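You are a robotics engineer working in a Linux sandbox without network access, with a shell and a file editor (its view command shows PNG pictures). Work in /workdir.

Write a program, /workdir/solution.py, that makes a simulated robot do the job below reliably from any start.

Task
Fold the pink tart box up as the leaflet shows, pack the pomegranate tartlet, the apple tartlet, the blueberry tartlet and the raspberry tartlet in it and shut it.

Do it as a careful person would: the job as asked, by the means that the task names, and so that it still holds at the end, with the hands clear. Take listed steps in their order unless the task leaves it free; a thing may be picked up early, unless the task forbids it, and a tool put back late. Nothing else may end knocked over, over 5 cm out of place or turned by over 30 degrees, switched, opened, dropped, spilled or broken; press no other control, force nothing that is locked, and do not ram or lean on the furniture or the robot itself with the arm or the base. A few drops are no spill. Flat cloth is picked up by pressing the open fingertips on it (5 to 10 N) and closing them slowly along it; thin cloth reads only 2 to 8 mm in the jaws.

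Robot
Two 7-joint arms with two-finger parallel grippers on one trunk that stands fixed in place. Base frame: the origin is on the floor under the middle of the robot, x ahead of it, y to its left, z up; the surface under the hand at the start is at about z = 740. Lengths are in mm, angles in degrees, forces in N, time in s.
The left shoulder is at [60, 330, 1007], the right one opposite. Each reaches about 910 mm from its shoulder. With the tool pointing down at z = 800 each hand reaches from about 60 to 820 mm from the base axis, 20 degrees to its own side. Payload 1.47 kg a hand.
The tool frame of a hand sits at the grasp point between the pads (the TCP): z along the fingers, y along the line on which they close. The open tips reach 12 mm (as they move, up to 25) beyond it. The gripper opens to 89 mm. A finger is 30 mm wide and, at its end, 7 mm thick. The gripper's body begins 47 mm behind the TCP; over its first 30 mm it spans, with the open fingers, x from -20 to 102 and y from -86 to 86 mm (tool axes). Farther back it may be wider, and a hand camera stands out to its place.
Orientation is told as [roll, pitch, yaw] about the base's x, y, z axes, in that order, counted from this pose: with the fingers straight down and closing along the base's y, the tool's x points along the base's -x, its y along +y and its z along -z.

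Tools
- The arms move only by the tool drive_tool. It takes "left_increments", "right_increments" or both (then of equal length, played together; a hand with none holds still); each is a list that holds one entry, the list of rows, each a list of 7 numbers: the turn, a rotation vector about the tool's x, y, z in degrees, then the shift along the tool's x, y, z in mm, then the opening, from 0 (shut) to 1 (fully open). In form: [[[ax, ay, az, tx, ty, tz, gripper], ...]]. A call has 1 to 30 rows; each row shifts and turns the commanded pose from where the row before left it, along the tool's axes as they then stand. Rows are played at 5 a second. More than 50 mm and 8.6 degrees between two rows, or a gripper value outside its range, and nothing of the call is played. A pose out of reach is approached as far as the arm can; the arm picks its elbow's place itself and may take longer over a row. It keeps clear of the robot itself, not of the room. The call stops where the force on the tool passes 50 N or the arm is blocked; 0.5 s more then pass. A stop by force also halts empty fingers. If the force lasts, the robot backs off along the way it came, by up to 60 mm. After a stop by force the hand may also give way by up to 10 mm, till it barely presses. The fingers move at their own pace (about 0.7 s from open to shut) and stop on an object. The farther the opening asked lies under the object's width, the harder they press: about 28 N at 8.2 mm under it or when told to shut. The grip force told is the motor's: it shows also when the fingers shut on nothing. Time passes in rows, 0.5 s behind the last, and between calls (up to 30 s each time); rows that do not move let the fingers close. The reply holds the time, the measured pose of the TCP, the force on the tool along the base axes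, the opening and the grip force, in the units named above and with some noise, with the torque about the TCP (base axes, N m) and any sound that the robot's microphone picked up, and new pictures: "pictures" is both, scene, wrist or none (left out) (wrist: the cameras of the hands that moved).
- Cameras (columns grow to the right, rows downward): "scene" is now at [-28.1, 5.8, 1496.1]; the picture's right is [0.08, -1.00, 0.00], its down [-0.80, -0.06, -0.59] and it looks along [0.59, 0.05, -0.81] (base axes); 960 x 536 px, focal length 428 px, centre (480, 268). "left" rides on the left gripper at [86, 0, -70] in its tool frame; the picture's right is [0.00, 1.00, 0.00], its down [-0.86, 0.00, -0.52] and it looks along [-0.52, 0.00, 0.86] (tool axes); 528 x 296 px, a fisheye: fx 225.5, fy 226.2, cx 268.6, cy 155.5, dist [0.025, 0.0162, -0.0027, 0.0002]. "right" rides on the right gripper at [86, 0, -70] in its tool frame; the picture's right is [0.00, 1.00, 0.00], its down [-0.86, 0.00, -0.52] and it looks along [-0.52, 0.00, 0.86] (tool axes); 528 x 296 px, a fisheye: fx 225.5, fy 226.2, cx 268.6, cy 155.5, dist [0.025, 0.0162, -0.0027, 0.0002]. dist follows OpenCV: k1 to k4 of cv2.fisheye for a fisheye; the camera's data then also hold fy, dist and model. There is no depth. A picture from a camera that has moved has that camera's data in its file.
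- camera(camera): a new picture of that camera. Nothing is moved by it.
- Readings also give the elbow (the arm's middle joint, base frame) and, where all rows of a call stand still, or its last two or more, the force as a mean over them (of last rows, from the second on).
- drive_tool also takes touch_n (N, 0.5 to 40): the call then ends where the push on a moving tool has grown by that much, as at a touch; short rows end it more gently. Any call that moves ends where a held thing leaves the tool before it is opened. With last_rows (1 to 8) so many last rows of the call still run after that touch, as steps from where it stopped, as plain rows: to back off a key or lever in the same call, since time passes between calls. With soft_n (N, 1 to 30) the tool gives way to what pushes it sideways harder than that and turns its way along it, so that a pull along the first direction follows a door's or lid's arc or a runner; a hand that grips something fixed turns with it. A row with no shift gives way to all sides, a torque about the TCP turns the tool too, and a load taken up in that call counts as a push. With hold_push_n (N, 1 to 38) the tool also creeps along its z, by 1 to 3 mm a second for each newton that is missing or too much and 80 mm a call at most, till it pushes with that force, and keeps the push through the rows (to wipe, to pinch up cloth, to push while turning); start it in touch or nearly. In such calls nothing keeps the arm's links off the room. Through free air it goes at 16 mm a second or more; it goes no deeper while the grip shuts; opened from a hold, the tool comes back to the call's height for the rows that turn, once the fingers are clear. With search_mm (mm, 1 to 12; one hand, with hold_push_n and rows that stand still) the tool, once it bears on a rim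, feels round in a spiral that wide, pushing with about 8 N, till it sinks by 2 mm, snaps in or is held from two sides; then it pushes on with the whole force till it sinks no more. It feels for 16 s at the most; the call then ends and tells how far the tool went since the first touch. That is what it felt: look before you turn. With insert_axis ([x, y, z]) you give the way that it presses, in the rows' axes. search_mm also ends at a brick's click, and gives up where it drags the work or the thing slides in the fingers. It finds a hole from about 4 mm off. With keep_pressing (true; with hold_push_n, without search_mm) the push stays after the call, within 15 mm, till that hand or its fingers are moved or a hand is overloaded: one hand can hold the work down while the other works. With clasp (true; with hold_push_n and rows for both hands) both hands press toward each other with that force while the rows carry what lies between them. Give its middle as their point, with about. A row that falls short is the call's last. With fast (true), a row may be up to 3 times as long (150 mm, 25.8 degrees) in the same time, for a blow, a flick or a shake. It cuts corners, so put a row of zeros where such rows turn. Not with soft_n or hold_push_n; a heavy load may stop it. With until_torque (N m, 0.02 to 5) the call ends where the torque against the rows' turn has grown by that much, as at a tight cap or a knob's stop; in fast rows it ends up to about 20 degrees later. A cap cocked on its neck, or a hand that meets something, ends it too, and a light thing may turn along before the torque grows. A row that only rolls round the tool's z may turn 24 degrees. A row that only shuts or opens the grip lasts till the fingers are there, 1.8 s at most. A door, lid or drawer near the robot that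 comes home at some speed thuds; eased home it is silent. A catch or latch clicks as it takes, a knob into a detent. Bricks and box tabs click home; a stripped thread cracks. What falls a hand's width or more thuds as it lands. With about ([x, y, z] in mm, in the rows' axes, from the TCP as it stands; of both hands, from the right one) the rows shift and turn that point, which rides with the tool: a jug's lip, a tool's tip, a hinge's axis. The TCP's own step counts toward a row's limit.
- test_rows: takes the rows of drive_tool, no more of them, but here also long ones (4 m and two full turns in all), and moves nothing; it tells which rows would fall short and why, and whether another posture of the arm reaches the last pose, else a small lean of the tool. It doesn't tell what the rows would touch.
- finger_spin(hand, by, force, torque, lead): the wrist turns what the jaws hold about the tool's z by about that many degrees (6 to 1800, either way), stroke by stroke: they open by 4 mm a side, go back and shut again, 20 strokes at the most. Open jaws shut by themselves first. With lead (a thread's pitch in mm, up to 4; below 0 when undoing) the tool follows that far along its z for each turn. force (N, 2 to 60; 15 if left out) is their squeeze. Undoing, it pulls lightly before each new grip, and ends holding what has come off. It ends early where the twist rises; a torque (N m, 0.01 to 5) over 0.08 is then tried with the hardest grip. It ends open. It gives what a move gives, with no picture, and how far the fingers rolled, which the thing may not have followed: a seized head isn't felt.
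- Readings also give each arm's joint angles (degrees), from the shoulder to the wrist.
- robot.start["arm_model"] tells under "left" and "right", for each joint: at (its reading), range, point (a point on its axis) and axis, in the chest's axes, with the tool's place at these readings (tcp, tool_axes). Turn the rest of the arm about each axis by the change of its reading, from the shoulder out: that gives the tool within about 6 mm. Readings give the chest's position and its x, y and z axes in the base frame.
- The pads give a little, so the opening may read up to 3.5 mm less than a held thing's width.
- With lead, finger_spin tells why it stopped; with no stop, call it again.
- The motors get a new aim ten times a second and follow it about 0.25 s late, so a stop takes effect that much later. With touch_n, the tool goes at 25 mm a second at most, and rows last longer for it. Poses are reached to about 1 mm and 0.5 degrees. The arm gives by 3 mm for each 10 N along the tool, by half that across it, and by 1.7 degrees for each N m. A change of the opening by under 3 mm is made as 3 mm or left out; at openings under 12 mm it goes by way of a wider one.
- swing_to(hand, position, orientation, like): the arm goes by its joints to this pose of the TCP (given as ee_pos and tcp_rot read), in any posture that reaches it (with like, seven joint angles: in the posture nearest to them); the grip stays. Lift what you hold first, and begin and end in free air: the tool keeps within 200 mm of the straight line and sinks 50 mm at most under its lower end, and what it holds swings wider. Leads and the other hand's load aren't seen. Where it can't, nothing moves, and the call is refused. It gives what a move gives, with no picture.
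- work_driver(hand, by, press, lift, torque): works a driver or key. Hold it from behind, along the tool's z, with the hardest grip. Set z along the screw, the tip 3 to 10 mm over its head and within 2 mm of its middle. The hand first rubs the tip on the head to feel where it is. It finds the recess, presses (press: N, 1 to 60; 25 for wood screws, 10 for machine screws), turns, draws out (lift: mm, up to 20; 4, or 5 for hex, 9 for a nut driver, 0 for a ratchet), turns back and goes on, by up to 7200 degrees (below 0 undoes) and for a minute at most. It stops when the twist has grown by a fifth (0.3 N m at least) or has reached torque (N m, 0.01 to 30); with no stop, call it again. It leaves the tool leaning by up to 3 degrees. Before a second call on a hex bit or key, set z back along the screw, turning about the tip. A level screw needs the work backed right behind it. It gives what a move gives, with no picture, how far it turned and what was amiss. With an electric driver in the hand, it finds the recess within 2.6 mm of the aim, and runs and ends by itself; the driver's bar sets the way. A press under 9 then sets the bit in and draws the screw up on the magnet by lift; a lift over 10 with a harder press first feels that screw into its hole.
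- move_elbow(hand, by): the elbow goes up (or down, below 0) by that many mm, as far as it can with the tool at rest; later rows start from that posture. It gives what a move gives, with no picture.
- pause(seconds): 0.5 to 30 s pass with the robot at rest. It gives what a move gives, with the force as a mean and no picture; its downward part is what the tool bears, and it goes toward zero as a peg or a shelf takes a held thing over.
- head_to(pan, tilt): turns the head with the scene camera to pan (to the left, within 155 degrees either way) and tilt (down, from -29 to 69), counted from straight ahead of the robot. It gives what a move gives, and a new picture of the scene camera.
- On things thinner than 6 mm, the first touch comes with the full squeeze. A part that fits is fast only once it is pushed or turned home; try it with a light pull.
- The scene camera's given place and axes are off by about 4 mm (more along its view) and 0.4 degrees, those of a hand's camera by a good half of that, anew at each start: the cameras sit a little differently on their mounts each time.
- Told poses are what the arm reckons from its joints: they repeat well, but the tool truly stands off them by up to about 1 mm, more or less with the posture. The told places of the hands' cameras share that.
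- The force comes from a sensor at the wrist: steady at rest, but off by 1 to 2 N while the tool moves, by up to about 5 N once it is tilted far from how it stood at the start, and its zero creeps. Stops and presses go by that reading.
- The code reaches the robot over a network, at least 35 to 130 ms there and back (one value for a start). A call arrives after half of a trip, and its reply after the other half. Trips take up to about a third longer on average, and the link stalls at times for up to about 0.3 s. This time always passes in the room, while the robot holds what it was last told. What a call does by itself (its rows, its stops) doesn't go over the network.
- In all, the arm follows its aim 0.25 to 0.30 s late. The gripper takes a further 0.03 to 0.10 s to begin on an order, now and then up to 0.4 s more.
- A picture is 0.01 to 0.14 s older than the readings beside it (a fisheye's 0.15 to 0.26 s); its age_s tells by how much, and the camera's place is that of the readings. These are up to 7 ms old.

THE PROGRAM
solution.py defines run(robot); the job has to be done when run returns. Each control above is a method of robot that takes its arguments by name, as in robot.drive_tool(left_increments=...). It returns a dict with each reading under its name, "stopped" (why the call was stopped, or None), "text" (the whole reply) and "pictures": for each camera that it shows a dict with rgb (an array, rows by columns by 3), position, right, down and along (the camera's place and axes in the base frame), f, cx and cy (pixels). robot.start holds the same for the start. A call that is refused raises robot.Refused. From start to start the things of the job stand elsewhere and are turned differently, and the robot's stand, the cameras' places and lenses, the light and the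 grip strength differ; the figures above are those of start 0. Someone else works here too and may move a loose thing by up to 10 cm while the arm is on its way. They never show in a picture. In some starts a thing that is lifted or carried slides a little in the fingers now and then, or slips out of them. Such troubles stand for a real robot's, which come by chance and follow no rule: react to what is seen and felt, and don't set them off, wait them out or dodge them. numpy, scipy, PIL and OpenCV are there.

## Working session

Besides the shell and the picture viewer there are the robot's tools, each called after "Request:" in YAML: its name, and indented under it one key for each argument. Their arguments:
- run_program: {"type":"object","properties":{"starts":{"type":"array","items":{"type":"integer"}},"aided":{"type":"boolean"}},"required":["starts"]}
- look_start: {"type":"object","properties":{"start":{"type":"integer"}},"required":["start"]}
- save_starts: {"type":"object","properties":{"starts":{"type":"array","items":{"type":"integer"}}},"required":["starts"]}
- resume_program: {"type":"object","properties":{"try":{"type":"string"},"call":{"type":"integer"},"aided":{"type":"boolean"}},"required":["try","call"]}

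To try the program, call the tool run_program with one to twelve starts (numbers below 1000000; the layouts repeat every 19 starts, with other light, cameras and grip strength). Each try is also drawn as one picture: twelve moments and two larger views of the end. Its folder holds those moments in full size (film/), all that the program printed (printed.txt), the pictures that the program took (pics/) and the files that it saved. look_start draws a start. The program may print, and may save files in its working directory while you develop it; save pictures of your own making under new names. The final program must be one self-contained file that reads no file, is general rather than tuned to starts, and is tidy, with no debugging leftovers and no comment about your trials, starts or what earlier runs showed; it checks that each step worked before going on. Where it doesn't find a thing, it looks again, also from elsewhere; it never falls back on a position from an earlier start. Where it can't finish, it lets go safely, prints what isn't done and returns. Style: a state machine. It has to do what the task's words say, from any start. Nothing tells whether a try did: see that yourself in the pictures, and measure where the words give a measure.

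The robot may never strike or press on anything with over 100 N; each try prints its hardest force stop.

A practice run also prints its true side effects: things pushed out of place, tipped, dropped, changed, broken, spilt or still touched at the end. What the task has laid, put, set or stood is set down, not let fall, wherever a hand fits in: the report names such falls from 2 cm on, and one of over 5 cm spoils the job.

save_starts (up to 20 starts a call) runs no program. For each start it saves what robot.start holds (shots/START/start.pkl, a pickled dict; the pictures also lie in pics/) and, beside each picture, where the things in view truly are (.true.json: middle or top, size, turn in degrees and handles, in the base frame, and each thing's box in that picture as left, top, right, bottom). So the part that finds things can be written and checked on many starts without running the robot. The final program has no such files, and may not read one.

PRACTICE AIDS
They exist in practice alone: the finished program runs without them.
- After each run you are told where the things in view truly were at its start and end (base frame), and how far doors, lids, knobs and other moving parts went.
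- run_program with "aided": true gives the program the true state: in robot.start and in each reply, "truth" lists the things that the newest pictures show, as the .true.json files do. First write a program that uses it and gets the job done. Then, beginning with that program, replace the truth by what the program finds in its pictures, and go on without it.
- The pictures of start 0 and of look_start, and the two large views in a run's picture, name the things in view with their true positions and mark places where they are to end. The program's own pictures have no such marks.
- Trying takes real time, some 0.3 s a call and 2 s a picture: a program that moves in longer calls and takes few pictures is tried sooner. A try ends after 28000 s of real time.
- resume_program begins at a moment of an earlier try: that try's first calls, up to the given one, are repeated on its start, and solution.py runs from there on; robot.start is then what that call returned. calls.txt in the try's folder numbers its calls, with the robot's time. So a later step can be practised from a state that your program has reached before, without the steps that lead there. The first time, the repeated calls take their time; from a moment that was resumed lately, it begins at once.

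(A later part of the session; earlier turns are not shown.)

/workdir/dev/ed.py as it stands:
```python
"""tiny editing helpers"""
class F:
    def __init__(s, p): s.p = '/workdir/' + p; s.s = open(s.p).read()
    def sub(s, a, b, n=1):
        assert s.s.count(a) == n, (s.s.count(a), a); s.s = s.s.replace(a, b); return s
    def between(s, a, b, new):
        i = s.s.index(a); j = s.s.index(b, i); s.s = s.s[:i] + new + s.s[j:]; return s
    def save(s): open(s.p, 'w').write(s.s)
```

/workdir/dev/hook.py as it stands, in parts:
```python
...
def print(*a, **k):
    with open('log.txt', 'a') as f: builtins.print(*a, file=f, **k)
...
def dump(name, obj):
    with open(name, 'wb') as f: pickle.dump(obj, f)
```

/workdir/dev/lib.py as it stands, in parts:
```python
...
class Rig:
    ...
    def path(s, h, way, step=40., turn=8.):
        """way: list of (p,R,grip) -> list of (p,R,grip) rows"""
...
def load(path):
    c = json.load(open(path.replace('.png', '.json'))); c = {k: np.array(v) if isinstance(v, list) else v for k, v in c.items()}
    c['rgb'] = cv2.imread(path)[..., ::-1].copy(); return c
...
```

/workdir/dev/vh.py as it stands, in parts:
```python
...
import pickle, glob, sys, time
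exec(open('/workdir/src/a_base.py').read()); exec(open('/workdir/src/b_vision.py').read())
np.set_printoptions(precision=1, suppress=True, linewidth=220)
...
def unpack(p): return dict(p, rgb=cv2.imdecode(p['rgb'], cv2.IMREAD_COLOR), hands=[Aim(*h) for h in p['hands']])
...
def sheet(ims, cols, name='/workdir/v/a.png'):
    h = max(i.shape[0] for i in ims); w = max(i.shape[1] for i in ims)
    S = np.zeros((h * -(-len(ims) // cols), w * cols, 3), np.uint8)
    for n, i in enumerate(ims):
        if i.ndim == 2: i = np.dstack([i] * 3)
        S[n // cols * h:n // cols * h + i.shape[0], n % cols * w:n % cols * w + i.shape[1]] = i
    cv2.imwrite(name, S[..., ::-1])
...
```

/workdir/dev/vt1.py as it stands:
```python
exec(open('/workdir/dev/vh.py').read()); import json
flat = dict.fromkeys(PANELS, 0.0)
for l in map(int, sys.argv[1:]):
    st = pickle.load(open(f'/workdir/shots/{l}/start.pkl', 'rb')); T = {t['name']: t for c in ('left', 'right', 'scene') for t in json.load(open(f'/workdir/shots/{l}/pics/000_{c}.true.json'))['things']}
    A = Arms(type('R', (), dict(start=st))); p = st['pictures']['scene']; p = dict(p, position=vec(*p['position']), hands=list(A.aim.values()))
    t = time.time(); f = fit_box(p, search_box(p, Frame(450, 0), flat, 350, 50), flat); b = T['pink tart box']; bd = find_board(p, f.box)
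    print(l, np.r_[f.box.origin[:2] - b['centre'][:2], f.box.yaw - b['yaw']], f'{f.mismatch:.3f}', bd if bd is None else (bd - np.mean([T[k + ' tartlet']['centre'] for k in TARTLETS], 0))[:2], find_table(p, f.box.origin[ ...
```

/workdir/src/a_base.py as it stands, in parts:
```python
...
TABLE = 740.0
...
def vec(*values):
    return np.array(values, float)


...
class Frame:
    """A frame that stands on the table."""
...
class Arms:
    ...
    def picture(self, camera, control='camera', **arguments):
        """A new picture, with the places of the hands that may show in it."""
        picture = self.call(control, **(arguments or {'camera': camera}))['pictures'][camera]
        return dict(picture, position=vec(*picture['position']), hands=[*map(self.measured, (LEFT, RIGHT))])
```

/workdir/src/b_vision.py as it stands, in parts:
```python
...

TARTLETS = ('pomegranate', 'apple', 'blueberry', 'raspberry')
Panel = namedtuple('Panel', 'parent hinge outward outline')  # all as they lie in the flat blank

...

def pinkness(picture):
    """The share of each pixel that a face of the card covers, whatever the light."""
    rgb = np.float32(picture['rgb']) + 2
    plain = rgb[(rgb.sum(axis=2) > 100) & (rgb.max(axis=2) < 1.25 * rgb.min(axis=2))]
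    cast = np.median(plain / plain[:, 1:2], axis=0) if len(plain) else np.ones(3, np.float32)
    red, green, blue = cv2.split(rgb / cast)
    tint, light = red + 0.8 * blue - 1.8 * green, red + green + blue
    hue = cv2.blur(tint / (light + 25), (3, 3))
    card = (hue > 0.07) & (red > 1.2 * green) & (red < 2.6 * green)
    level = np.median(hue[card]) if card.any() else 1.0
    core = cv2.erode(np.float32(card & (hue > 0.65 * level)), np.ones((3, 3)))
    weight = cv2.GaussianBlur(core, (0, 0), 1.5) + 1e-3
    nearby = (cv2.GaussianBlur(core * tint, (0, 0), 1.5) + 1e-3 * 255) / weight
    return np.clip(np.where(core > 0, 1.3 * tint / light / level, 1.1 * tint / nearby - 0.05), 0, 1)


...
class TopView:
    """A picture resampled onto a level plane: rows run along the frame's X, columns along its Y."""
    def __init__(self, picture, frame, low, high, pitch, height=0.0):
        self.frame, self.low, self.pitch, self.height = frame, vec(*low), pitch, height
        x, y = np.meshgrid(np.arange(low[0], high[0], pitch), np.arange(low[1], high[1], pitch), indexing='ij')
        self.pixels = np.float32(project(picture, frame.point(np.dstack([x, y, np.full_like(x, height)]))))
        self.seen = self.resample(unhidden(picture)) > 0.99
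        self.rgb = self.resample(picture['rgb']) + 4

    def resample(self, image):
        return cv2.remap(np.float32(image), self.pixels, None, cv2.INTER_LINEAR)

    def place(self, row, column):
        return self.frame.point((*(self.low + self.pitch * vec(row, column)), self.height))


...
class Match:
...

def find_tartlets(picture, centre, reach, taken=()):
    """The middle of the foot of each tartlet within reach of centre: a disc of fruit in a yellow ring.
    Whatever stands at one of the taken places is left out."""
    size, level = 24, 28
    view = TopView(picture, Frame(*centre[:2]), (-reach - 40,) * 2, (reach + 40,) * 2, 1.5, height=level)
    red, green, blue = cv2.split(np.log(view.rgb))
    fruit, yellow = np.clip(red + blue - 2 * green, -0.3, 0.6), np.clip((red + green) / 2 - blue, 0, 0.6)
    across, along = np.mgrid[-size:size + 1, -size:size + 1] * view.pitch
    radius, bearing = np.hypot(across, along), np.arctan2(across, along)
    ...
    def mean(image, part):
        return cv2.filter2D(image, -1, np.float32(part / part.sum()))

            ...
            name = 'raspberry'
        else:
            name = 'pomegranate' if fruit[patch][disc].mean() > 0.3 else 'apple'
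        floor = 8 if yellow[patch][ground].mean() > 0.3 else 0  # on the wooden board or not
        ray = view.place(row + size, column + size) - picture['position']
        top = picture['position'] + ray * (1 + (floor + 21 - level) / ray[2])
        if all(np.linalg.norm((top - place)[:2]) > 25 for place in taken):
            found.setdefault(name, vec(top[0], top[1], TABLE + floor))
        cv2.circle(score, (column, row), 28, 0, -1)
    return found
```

```bash
cd /workdir; cat > /tmp/t.py <<'E'
exec(open('/workdir/dev/vh.py').read())
np.set_printoptions(precision=2)
D=pickle.load(open('/tmp/tds.pkl','rb'))
def balanced(p):
    rgb=np.float32(p['rgb'])+2
    plain = rgb[(rgb.sum(axis=2) > 100) & (rgb.max(axis=2) < 1.4 * rgb.min(axis=2))]
    return dict(p,rgb=rgb/np.median(plain / plain[:, 1:2], axis=0))
R=[]; size=26
across, along = np.mgrid[-size:size + 1, -size:size + 1] * 1.5; radius=np.hypot(across,along)
edges=[0,8,16,19,22,25,27.5,30,34,39]
for k in D:
    p=balanced(unpack(k['picture']))
    for n,t in k['truth'].items():
        c=vec(*t['centre']); v=TopView(p,Frame(*c[:2]),(-39,-39),(40,40),1.5,height=c[2]-TABLE+8)
        if v.seen[radius<28].mean()<0.99: continue
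        ray=c-p['position']; d=np.linalg.norm(ray); el=np.degrees(np.arcsin(-ray[2]/d))
        if d>430 or el<52: continue
        r,g,b=cv2.split(np.log(v.rgb))
        prof=np.array([[x[(radius>=a)&(radius<e)].mean() for a,e in zip(edges,edges[1:])] for x in (r-g,g-b,g)])
        R.append((k['run'][4:],n,c[2]>758,d,el,prof,v.rgb))
pickle.dump(R,open('/tmp/R.pkl','wb'))
for n in TARTLETS:
  for board in (1,0):
    P=np.array([r[5] for r in R if r[1]==n and r[2]==board]); P[:,2]-=P[:,2,4:5]
    print(n,board,len(P))
    for i,nm in enumerate(('r-g','g-b','g')): print('  ',nm,P[:,i].mean(0),'sd',P[:,i].std(0)[[1,4,7]])
A=[r for r in R if r[1]=='apple']
rng=np.random.default_rng(0); S=[A[i] for i in rng.choice(len(A),20,replace=False)]+[R[i] for i in rng.choice(len(R),20,replace=False)]
sheet([cv2.resize(np.uint8(np.clip(r[6]*1.3,0,255)),None,fx=2.4,fy=2.4) for r in S],10)
E
python /tmp/t.py
```

```text
pomegranate 1 61
   r-g [0.68 0.56 0.45 0.33 0.3  0.3  0.28 0.25 0.21] sd [0.07 0.01 0.02]
   g-b [-0.04  0.05  0.17  0.37  0.49  0.44  0.38  0.31  0.26] sd [0.03 0.03 0.04]
   g [-0.8  -0.65 -0.4  -0.13  0.   -0.1  -0.2  -0.18 -0.09] sd [0.14 0.   0.06]
pomegranate 0 59
   r-g [0.8  0.65 0.5  0.34 0.31 0.34 0.35 0.34 0.34] sd [0.08 0.03 0.04]
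   g-b [-0.06  0.05  0.18  0.37  0.41  0.2   0.02 -0.04 -0.05] sd [0.04 0.06 0.03]
   g [-0.86 -0.69 -0.41 -0.1   0.   -0.11 -0.17 -0.15 -0.1 ] sd [0.11 0.   0.11]
apple 1 87
   r-g [0.42 0.37 0.26 0.24 0.29 0.29 0.28 0.25 0.22] sd [0.05 0.02 0.03]
   g-b [0.2  0.25 0.34 0.44 0.5  0.44 0.37 0.31 0.27] sd [0.02 0.03 0.05]
   g [-0.16 -0.07  0.07  0.07  0.   -0.09 -0.17 -0.13 -0.04] sd [0.11 0.   0.05]
apple 0 39
   r-g [0.43 0.38 0.27 0.24 0.3  0.34 0.34 0.34 0.34] sd [0.05 0.04 0.04]
   g-b [ 0.22  0.26  0.35  0.42  0.41  0.21  0.03 -0.04 -0.04] sd [0.03 0.05 0.02]
   g [-0.07 -0.02  0.1   0.11  0.   -0.14 -0.22 -0.23 -0.21] sd [0.06 0.   0.12]
blueberry 1 124
   r-g [0.03 0.02 0.08 0.18 0.27 0.29 0.28 0.25 0.22] sd [0.03 0.02 0.03]
   g-b [-0.08 -0.15  0.11  0.37  0.48  0.44  0.37  0.32  0.28] sd [0.04 0.03 0.05]
   g [-0.63 -0.51 -0.13  0.06  0.   -0.09 -0.17 -0.14 -0.05] sd [0.09 0.   0.07]
blueberry 0 17
   r-g [0.03 0.   0.07 0.17 0.28 0.34 0.35 0.34 0.34] sd [0.02 0.02 0.03]
   g-b [-0.02 -0.15  0.1   0.4   0.42  0.19  0.   -0.05 -0.05] sd [0.02 0.04 0.01]
   g [-0.46 -0.44 -0.15  0.08  0.   -0.22 -0.35 -0.33 -0.27] sd [0.08 0.   0.05]
raspberry 1 112
   r-g [0.53 0.75 0.4  0.26 0.28 0.29 0.28 0.24 0.2 ] sd [0.06 0.02 0.03]
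   g-b [0.27 0.17 0.34 0.45 0.5  0.45 0.38 0.32 0.25] sd [0.06 0.03 0.05]
   g [-0.6  -0.72 -0.15  0.07  0.   -0.12 -0.21 -0.19 -0.1 ] sd [0.09 0.   0.08]
raspberry 0 17
   r-g [0.55 0.81 0.42 0.23 0.29 0.34 0.36 0.35 0.35] sd [0.09 0.04 0.05]
   g-b [ 0.28  0.14  0.34  0.46  0.45  0.21  0.   -0.05 -0.05] sd [0.02 0.03 0.01]
   g [-0.54 -0.7  -0.13  0.13  0.   -0.28 -0.44 -0.42 -0.36] sd [0.07 0.   0.1 ]
```

View /workdir/v/a.png

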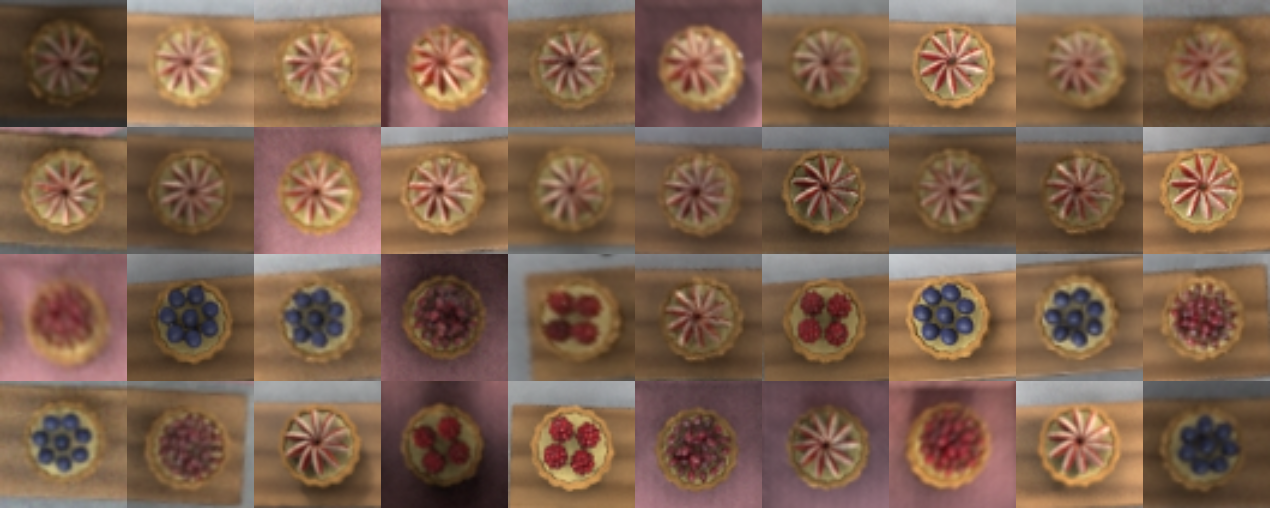

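```bash
cd /workdir; cat > /tmp/e.py <<'E'
import sys; sys.path.insert(0,'/workdir/dev')
from ed import F
b=F('src/b_vision.py')
b.sub('''TARTLETS = ('pomegranate', 'apple', 'blueberry', 'raspberry')
''','')
b.between('''def pinkness(picture):''','''    tint, light = ''','''def balanced(picture):
    """The picture with its colour cast taken out, judged from the grey things in it."""
    rgb = np.float32(picture['rgb']) + 2
    plain = rgb[(rgb.sum(axis=2) > 100) & (rgb.max(axis=2) < 1.3 * rgb.min(axis=2))]
    return dict(picture, rgb=rgb / np.median(plain / plain[:, 1:2], axis=0) if len(plain) else rgb)


def pinkness(picture):
    """The share of each pixel that a face of the card covers, whatever the light."""
    red, green, blue = cv2.split(balanced(picture)['rgb'])
''')
b.sub("self.rgb = self.resample(picture['rgb']) + 4","self.rgb = self.resample(balanced(picture)['rgb']) + 4")
i=b.s.index('def find_tartlets(')
b.s=b.s[:i]+'''# Logs of red over green and of green over blue: in the middle, in the band of fruit, on the rim.
TARTLETS = {'pomegranate': (0.72, -0.05, 0.60, 0.05, 0.32, 0.41), 'apple': (0.42, 0.21, 0.37, 0.25, 0.27, 0.45),
            'blueberry': (0.03, -0.06, 0.01, -0.15, 0.23, 0.43), 'raspberry': (0.55, 0.27, 0.76, 0.17, 0.27, 0.47)}


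def find_tartlets(picture, centre, reach, taken=()):
    """The middle of the foot of each tartlet within reach of centre: a disc of fruit in a yellow rim.
    Whatever stands at one of the taken places is left out."""
    size, level = 24, 28
    view = TopView(picture, Frame(*centre[:2]), (-reach - 40,) * 2, (reach + 40,) * 2, 1.5, height=level)
    red, green, blue = cv2.split(np.log(view.rgb))
    warm, yellow = red - green, green - blue
    across, along = np.mgrid[-size:size + 1, -size:size + 1] * view.pitch
    radius, direction = np.hypot(across, along), np.arctan2(across, along)
    disc, middle, band, rim, ground = ((low <= radius) & (radius < high)
                                       for low, high in ((0, 17.5), (0, 8), (8, 16), (20, 25), (30, 36)))

    def mean(image, part):
        return cv2.filter2D(image, -1, np.float32(part / part.sum()))

    fruit = np.clip(warm - yellow, -0.3, 0.6)
    arcs = [mean(yellow, rim & (np.cos(direction - a) > 0.7)) for a in np.arange(8) * np.pi / 4]
    whole = (np.sort(arcs, axis=0)[1] > 0.2) & (mean(np.float32(view.seen), rim) > 0.99)
    score = ((mean(fruit, disc) - mean(fruit, rim)) * whole)[size:-size, size:-size].copy()
    candidates = []
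    while score.max() > 0.13:
        column, row = cv2.minMaxLoc(score)[3]
        cv2.circle(score, (column, row), 28, 0, -1)
        patch = np.s_[row:row + 2 * size + 1, column:column + 2 * size + 1]
        colours = vec(*[image[patch][part].mean() for part in (middle, band, rim) for image in (warm, yellow)])
        doubt, name = min((np.linalg.norm(colours - usual), name) for name, usual in TARTLETS.items())
        floor = 8 if yellow[patch][ground].mean() > 0.14 else 0  # on the wooden board or not
        ray = view.place(row + size, column + size) - picture['position']
        top = picture['position'] + ray * (1 + (floor + 21 - level) / ray[2])
        if doubt < 0.3 and all(np.linalg.norm((top - place)[:2]) > 25 for place in taken):
            candidates.append((doubt, name, vec(top[0], top[1], TABLE + floor)))
    return {name: place for _, name, place in sorted(candidates, key=lambda candidate: -candidate[0])}
'''
b.save()
E
python /tmp/e.py; cat > dev/tt.py <<'E'
exec(open('/workdir/dev/vh.py').read())
src=open('/workdir/src/b_vision.py').read(); src=src[src.index('def find_tartlets'):].replace("        if doubt < 0.3 and","        ALL.append((doubt,name,top,peak,floor))\n        if doubt < 0.3 and").replace("        cv2.circle(score","        peak=score.max()\n        cv2.circle(score").replace('> 0.13','> 0.07'); exec(src)
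np.set_printoptions(precision=2)
D=pickle.load(open('/tmp/tds.pkl','rb')); good={n:[] for n in TARTLETS}; bad=[]; miss=[]; ims=[]
def crop(p,c):
    v=TopView(p,Frame(*c[:2]),(-45,-45),(45,45),1.5,height=28); return cv2.resize(np.uint8(np.clip(v.rgb*1.3,0,255)),None,fx=2,fy=2)
for k in D:
    p=unpack(k['picture']); ALL=[]; find_tartlets(p,k['centre'],k['reach']); hit=set()
    for d,n,top,peak,floor in ALL:
        near=[m for m,t in k['truth'].items() if np.linalg.norm((top-t['centre'])[:2])<12]
        if near==[n]: good[n].append((d,peak,*(top-k['truth'][n]['centre'])[:2],floor-(k['truth'][n]['centre'][2]>758)*8)); hit.add(n)
        else:
            bad.append((round(d,2),round(float(peak),2),n,near,k['run'][4:],k['call'])); 
            if d<0.36: ims.append(crop(p,top))
    for n,t in k['truth'].items():
        c=vec(*t['centre']); ray=c-p['position']; d=np.linalg.norm(ray); el=np.degrees(np.arcsin(-ray[2]/d))
        v=TopView(p,Frame(*c[:2]),(-27,-27),(28,28),1.5,height=28)
        if n not in hit and v.seen.mean()>0.99 and np.abs(c-k['centre'])[:2].max()<k['reach'] and el>45: miss.append((n,k['run'][4:],k['call'],round(d),round(el))); ims.append(crop(p,c))
for n,g in good.items():
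    g=np.array(g); print(n,len(g),'doubt',np.percentile(g[:,0],[50,95,100]),'peak',np.percentile(g[:,1],[0,5,50]),'err',np.percentile(np.abs(g[:,2:4]).max(1),[50,95,100]),'floor wrong',(g[:,4]!=0).sum())
print(len(bad),sorted(bad)[:14]); print(len(miss),miss[:14])
if ims: sheet(ims[:40],10)
E
python dev/tt.py
```

```text
pomegranate 122 doubt [0.12 0.35 0.57] peak [0.44 0.5  0.6 ] err [1.05 2.25 3.55] floor wrong 0
apple 131 doubt [0.08 0.16 0.23] peak [0.15 0.21 0.29] err [1.08 2.56 4.29] floor wrong 0
blueberry 131 doubt [0.08 0.16 0.21] peak [0.24 0.27 0.35] err [1.2  2.58 4.01] floor wrong 0
raspberry 120 doubt [0.11 0.23 0.4 ] peak [0.24 0.42 0.5 ] err [1.2  3.   9.02] floor wrong 0
4 [(np.float64(0.21), 0.07, 'apple', [], 'start142', 240), (np.float64(0.23), 0.07, 'apple', [], 'start141', 231), (np.float64(0.27), 0.52, 'apple', ['pomegranate'], 'start140', 21), (np.float64(0.32), 0.26, 'pomegranate', ['raspberry'], 'start144', 349)]
1 [('pomegranate', 'start140', 21, 343, 66)]
```

```bash
cd /workdir; cat > /tmp/e.py <<'E'
import sys; sys.path.insert(0,'/workdir/dev')
from ed import F
b=F('src/b_vision.py')
b.sub('''        doubt, name = min((np.linalg.norm(colours - usual), name) for name, usual in TARTLETS.items())
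''','''        doubt, name = min((np.linalg.norm(colours - usual) / np.linalg.norm(vec(*usual) - usual[4:] * 3), name)
                          for name, usual in TARTLETS.items())
''').sub('doubt < 0.3 and','doubt < 0.85 and').sub('> 0.13:','> 0.11:').sub("(0.72, -0.05, 0.60, 0.05, 0.32, 0.41)","(0.76, -0.05, 0.62, 0.05, 0.32, 0.41)").save()
F('dev/tt.py').sub('doubt < 0.3 and','doubt < 0.85 and',2).sub("'> 0.13'","'> 0.11'").sub('d<0.36','d<0.9').save()
E
python /tmp/e.py; python dev/tt.py; python dev/vt1.py $(seq 0 18) 2>&1 | cut -c1-120 | tail -20
```

```text
pomegranate 123 doubt [0.16 0.42 0.66] peak [0.44 0.5  0.6 ] err [1.06 2.33 3.55] floor wrong 0
apple 128 doubt [0.22 0.4  0.52] peak [0.15 0.21 0.29] err [1.05 2.54 3.67] floor wrong 0
blueberry 131 doubt [0.1  0.2  0.25] peak [0.24 0.27 0.35] err [1.2  2.58 4.01] floor wrong 0
raspberry 118 doubt [0.16 0.33 0.6 ] peak [0.3  0.43 0.5 ] err [1.16 2.81 7.59] floor wrong 0
8 [(np.float64(0.41), 0.26, 'pomegranate', ['raspberry'], 'start144', 349), (np.float64(0.41), 0.29, 'pomegranate', ['raspberry'], 'start144', 332), (np.float64(0.44), 0.39, 'raspberry', ['apple'], 'start114', 222), (np.float64(0.45), 0.24, 'pomegranate', ['raspberry'], 'start144', 366), (np.float64(0.47), 0.29, 'raspberry', ['apple'], 'start114', 283), (np.float64(0.48), 0.23, 'raspberry', ['apple'], 'start135', 294), (np.float64(0.58), 0.07, 'apple', [], 'start142', 240), (np.float64(0.63), 0.07, 'apple', [], 'start141', 231)]
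3 [('apple', 'start114', 222, 190, 60), ('apple', 'start114', 283, 282, 55), ('apple', 'start135', 294, 281, 54)]
0 [ 1.3 -0.6 -0.1] 0.009 [-5.2 -4.1] [ 294.3 -350.6] 1.2s
1 [ 0.3 -7.  -0. ] 0.013 [-3.2 -1. ] [ 292.3 -308. ] 1.1s
2 [ 0.6 -1.8  0.4] 0.007 [ -8.9 -19.3] [ 293.6 -302.8] 1.1s
3 [ 1.3  0.6 -0.4] 0.015 [-0.7 -8.2] [ 294.3 -352.4] 1.1s
4 [7.3 6.2 0.5] 0.009 [-0.7  8.2] [ 299.3 -244.8] 1.2s
5 [-4.9  0.4 -0.6] 0.008 [-12.2  -0.6] [ 191.1 -198.6] 1.2s
6 [7.7 2.8 0.5] 0.013 [9.  4.8] [ 252.7 -298.2] 1.5s
7 [ 1.6  6.6 -0.1] 0.014 [1.1 7.8] [ 196.6 -394.4] 1.3s
8 [ 2.2 -3.9  0.5] 0.008 [-1.8 21.1] [ 297.2 -354.9] 1.3s
9 [7.1 0.4 0.1] 0.014 [7.1 2.4] [ 251.1 -301.6] 1.4s
10 [ 6.2 -0.8  0.2] 0.007 [  8.5 -68.8] [ 347.2 -252.8] 1.2s
11 [0.8 3.5 0.3] 0.010 [-7.5  2.5] [ 307.8 -247.5] 1.4s
12 [ 4.6  5.1 -0. ] 0.006 [-1.4  3.1] [ 199.6 -394.9] 1.2s
13 [-2.2 -2.8  0.3] 0.007 [ -4.5 -73.8] [ 289.8 -304.8] 1.1s
14 [-3.3 -2.8  0.3] 0.007 [-5.8 -2.1] [ 289.7 -354.8] 1.1s
15 [ 4.   0.1 -0.3] 0.014 [4.2 2.1] [ 201.  -198.9] 1.3s
16 [6.8 0.4 0.7] 0.008 [2.8 4.4] [ 250.8 -251.6] 1.1s
17 [-7.6 -3.5  0.3] 0.010 [-9.6 -2.5] [ 197.4 -355.5] 1.1s
18 [ 2.5 -2.5 -0.4] 0.014 [-0.3 -9.5] [ 197.5 -408.5] 1.2s
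```

```bash
cd /workdir; n=$(grep -n '^  #66 ' runs/033_start137/log.txt | cut -d: -f1); sed -n "$((n-14)),$((n+22))p" runs/033_start137/log.txt | cut -c1-150; grep -h 'move_' runs/033_start140/log.txt runs/033_start138/log.txt | cut -c1-170 | head -24
```

```text
  #55 t97 drive R [ 116.7 -126.6    3.1] F[ 0.   1.2 -2.9] o9.9/0.0 e1079
  #56 t104 drive R [ 102.7 -168.1   36.5] F[ 0.1  1.3 -2.8] o18.0/0.1 e1100
  #57 t106 drive R [  99.4 -175.1   86.8] F[ 0.4  1.3 -2.8] o18.0/0.1 e1139
  #58 t108 drive R [  60.  -180.9  121.9] F[-0.3  0.8 -1.5] o0.0/22.8 e1280
  #59 t110 drive R [ -39.4 -170.2  148. ] F[ 0.   0.1 -0.4] o0.0/22.5 e1272
   box [ 442.9 -139.9] 0.5 m1 err [-0.1 -1.9] -0.5 tilt 0 NS=42/48 FS=50/49
== start_sides t110 #60
== set_sides t110 #60
  #61 t115 drive R [ 71.1 -53.2  26.5] F[ 5.7 -4.2 16.2] o0.0/21.9 e1270
  #62 t128 pause
  #63 t130 drive R [124.  -55.2  76.6] F[-0.1  0.2 -0.8] o0.0/23.0 e1265
  #64 t132 drive R [ -39.8 -169.8  147.3] F[-0.1  0.2 -0.3] o0.0/22.4 e1273
   box [ 442.8 -140.3] 0.6 m1 err [-0.2 -2.3] -0.4 tilt 0 NS=42/48 FS=91/90 FFE=-24/-24 FBE=0/-24
== set_sides t132 #65
  #66 t137 drive R [-68.7 -52.6  27.8] F[-2.   1.3  6.2] o0.0/22.6 e1298 j[-13, 2, 27, 148, 25, 41, -6] stopped in row 18 (left hand): the force on th
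set_sides: stopped in row 18 (left hand): the force on the tool passed its limit at 54 N (the readings are from after the stop); the commanded pose is
== recover t137 #66
  #67 t138 drive R [-59.1 -66.7  77.3] F[-0.3 -0.1 -0.5] o0.0/22.2 e1303
  #68 t139 drive R [-59.1 -66.8 110.2] F[ 0.   0.1 -0.3] o0.0/22.2 e1304
  #69 t140 drive L [ 1.7 27.1 77.8] F[-0.5  0.1 -0.1] o0.0/22.3 e1249
  #70 t142 drive L [ 21.1 259.7 170.6] F[-0.1  0.3 -0.1] o0.0/23.0 e1301
  #71 t144 drive L [ 20.4 259.7 219.6] F[-0.1  0.  -0.1] o0.0/22.6 e1303
  #72 t146 drive L [ 34.1 539.8 260.3] F[-0.6  0.  -0.1] o0.0/23.1 e1304
  #73 t148 drive R [-59.6 -66.5 249.8] F[ 0.   0.  -0.3] o0.0/22.5 e1300
  #74 t149 drive R [ -38.6 -169.7  247.1] F[-0.1  0.1 -0.3] o0.0/22.8 e1259
   box [ 454.8 -139.7] 5.2 m1 err [-0.2 -2.7] 0.2 tilt 0 NS=73 NFE=-7/-8
== set_sides t149 #75
  #76 t152 drive R [  19.3 -260.1  171.1] F[-0.  -0.1  0. ] o0.0/22.8 e1302
  #77 t156 drive L [-38.5  64.7 166.8] F[-0.1  0.6  0.4] o0.0/23.2 e1285
   box [ 456.  -137.5] 5.1 m1 err [ 1.  -0.5] 0.1 tilt 0 NBE=0/-8
  #79 t158 drive L [-1.6 23.2 75.5] F[-0.3  0.4  0.1] o0.0/22.8 e1228
  #80 t160 drive L [-0.2 24.3  6.1] F[-0.5  0.2  0.2] o0.0/23.1 e1199
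  #81 t162 drive L [ 0.2 24.6  2.9] F[-2.5  4.6 29.6] o0.0/22.4 e1198
  #82 t165 drive R [ -39.3 -164.6  147.1] F[ 0.3  0.4 -0.6] o0.0/22.8 e1290
   box [ 455.7 -140. ] 5.0 m1 err [ 0.7 -3. ] 0.0 tilt 0 NBE=0/-8
  #84 t170 drive R [-68.4 -53.2  23.7] F[-18.3  -6.   25.5] o0.0/22.3 e1292
  #85 t188 pause
  #149 t334 move_ L [ -1.  299.5 276.8] F[ 0.6 -0.2  0.6] o0.0/21.4 e1295 j[14, -23, 28, 128, 1, 61, 41] by31
  #194 t424 move_ L [-119.8  324.6  119.2] F[0.2 0.1 0.9] o0.0/20.4 e1294 j[38, -25, -15, 165, 56, 48, -34] by48
  #81 t184 move_ R [  17.2 -170.7  147.2] F[ 0.6 -0.6  0.1] o0.0/20.2 e1264 j[-5, -40, 21, 164, 16, 40, 3] by46
  #142 t305 move_ L [  1.4 373.6 121.8] F[-0.1  0.  -0.4] o0.0/18.8 e1300 j[-174, 18, 150, 151, 27, 61, -38] by186
  #155 t337 move_ L [ -0.  385.  119.5] F[-0.3 -0.3 -0.5] o0.0/18.3 e1302 j[-169, 12, 140, 148, 30, 66, -46] by149
  #175 t375 move_ L [120.3 325.4 120.1] F[-0.7 -0.8 -0.4] o0.0/18.1 e1284 j[-73, 14, 59, 131, 37, 60, -38] by102
  #192 t407 move_ L [ 22.4 200.1 195.8] F[-0.6  0.1 -0.5] o0.0/18.4 e1279 j[9, -33, 22, 151, 6, 48, 26] by66
  #243 t506 move_ R [ 24.  -59.7 246.4] F[ 0.1 -0.4  0.1] o0.0/19.9 e1288 j[16, -28, 21, 139, 2, 56, 35] by27
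```

```bash
cd /workdir && wc -l src/*.py && cat dev/tt.py
```

```text
  226 src/a_base.py
  326 src/b_vision.py
  702 src/c_job.py
 1254 total
exec(open('/workdir/dev/vh.py').read())
src=open('/workdir/src/b_vision.py').read(); src=src[src.index('def find_tartlets'):].replace("        if doubt < 0.85 and","        ALL.append((doubt,name,top,peak,floor))\n        if doubt < 0.85 and").replace("        cv2.circle(score","        peak=score.max()\n        cv2.circle(score").replace('> 0.11','> 0.07'); exec(src)
np.set_printoptions(precision=2)
D=pickle.load(open('/tmp/tds.pkl','rb')); good={n:[] for n in TARTLETS}; bad=[]; miss=[]; ims=[]
def crop(p,c):
    v=TopView(p,Frame(*c[:2]),(-45,-45),(45,45),1.5,height=28); return cv2.resize(np.uint8(np.clip(v.rgb*1.3,0,255)),None,fx=2,fy=2)
for k in D:
    p=unpack(k['picture']); ALL=[]; find_tartlets(p,k['centre'],k['reach']); hit=set()
    for d,n,top,peak,floor in ALL:
        near=[m for m,t in k['truth'].items() if np.linalg.norm((top-t['centre'])[:2])<12]
        if near==[n]: good[n].append((d,peak,*(top-k['truth'][n]['centre'])[:2],floor-(k['truth'][n]['centre'][2]>758)*8)); hit.add(n)
        else:
            bad.append((round(d,2),round(float(peak),2),n,near,k['run'][4:],k['call'])); 
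            if d<0.9: ims.append(crop(p,top))
    for n,t in k['truth'].items():
        c=vec(*t['centre']); ray=c-p['position']; d=np.linalg.norm(ray); el=np.degrees(np.arcsin(-ray[2]/d))
        v=TopView(p,Frame(*c[:2]),(-27,-27),(28,28),1.5,height=28)
        if n not in hit and v.seen.mean()>0.99 and np.abs(c-k['centre'])[:2].max()<k['reach'] and el>45: miss.append((n,k['run'][4:],k['call'],round(d),round(el))); ims.append(crop(p,c))
for n,g in good.items():
    g=np.array(g); print(n,len(g),'doubt',np.percentile(g[:,0],[50,95,100]),'peak',np.percentile(g[:,1],[0,5,50]),'err',np.percentile(np.abs(g[:,2:4]).max(1),[50,95,100]),'floor wrong',(g[:,4]!=0).sum())
print(len(bad),sorted(bad)[:14]); print(len(miss),miss[:14])
if ims: sheet(ims[:40],10)
```

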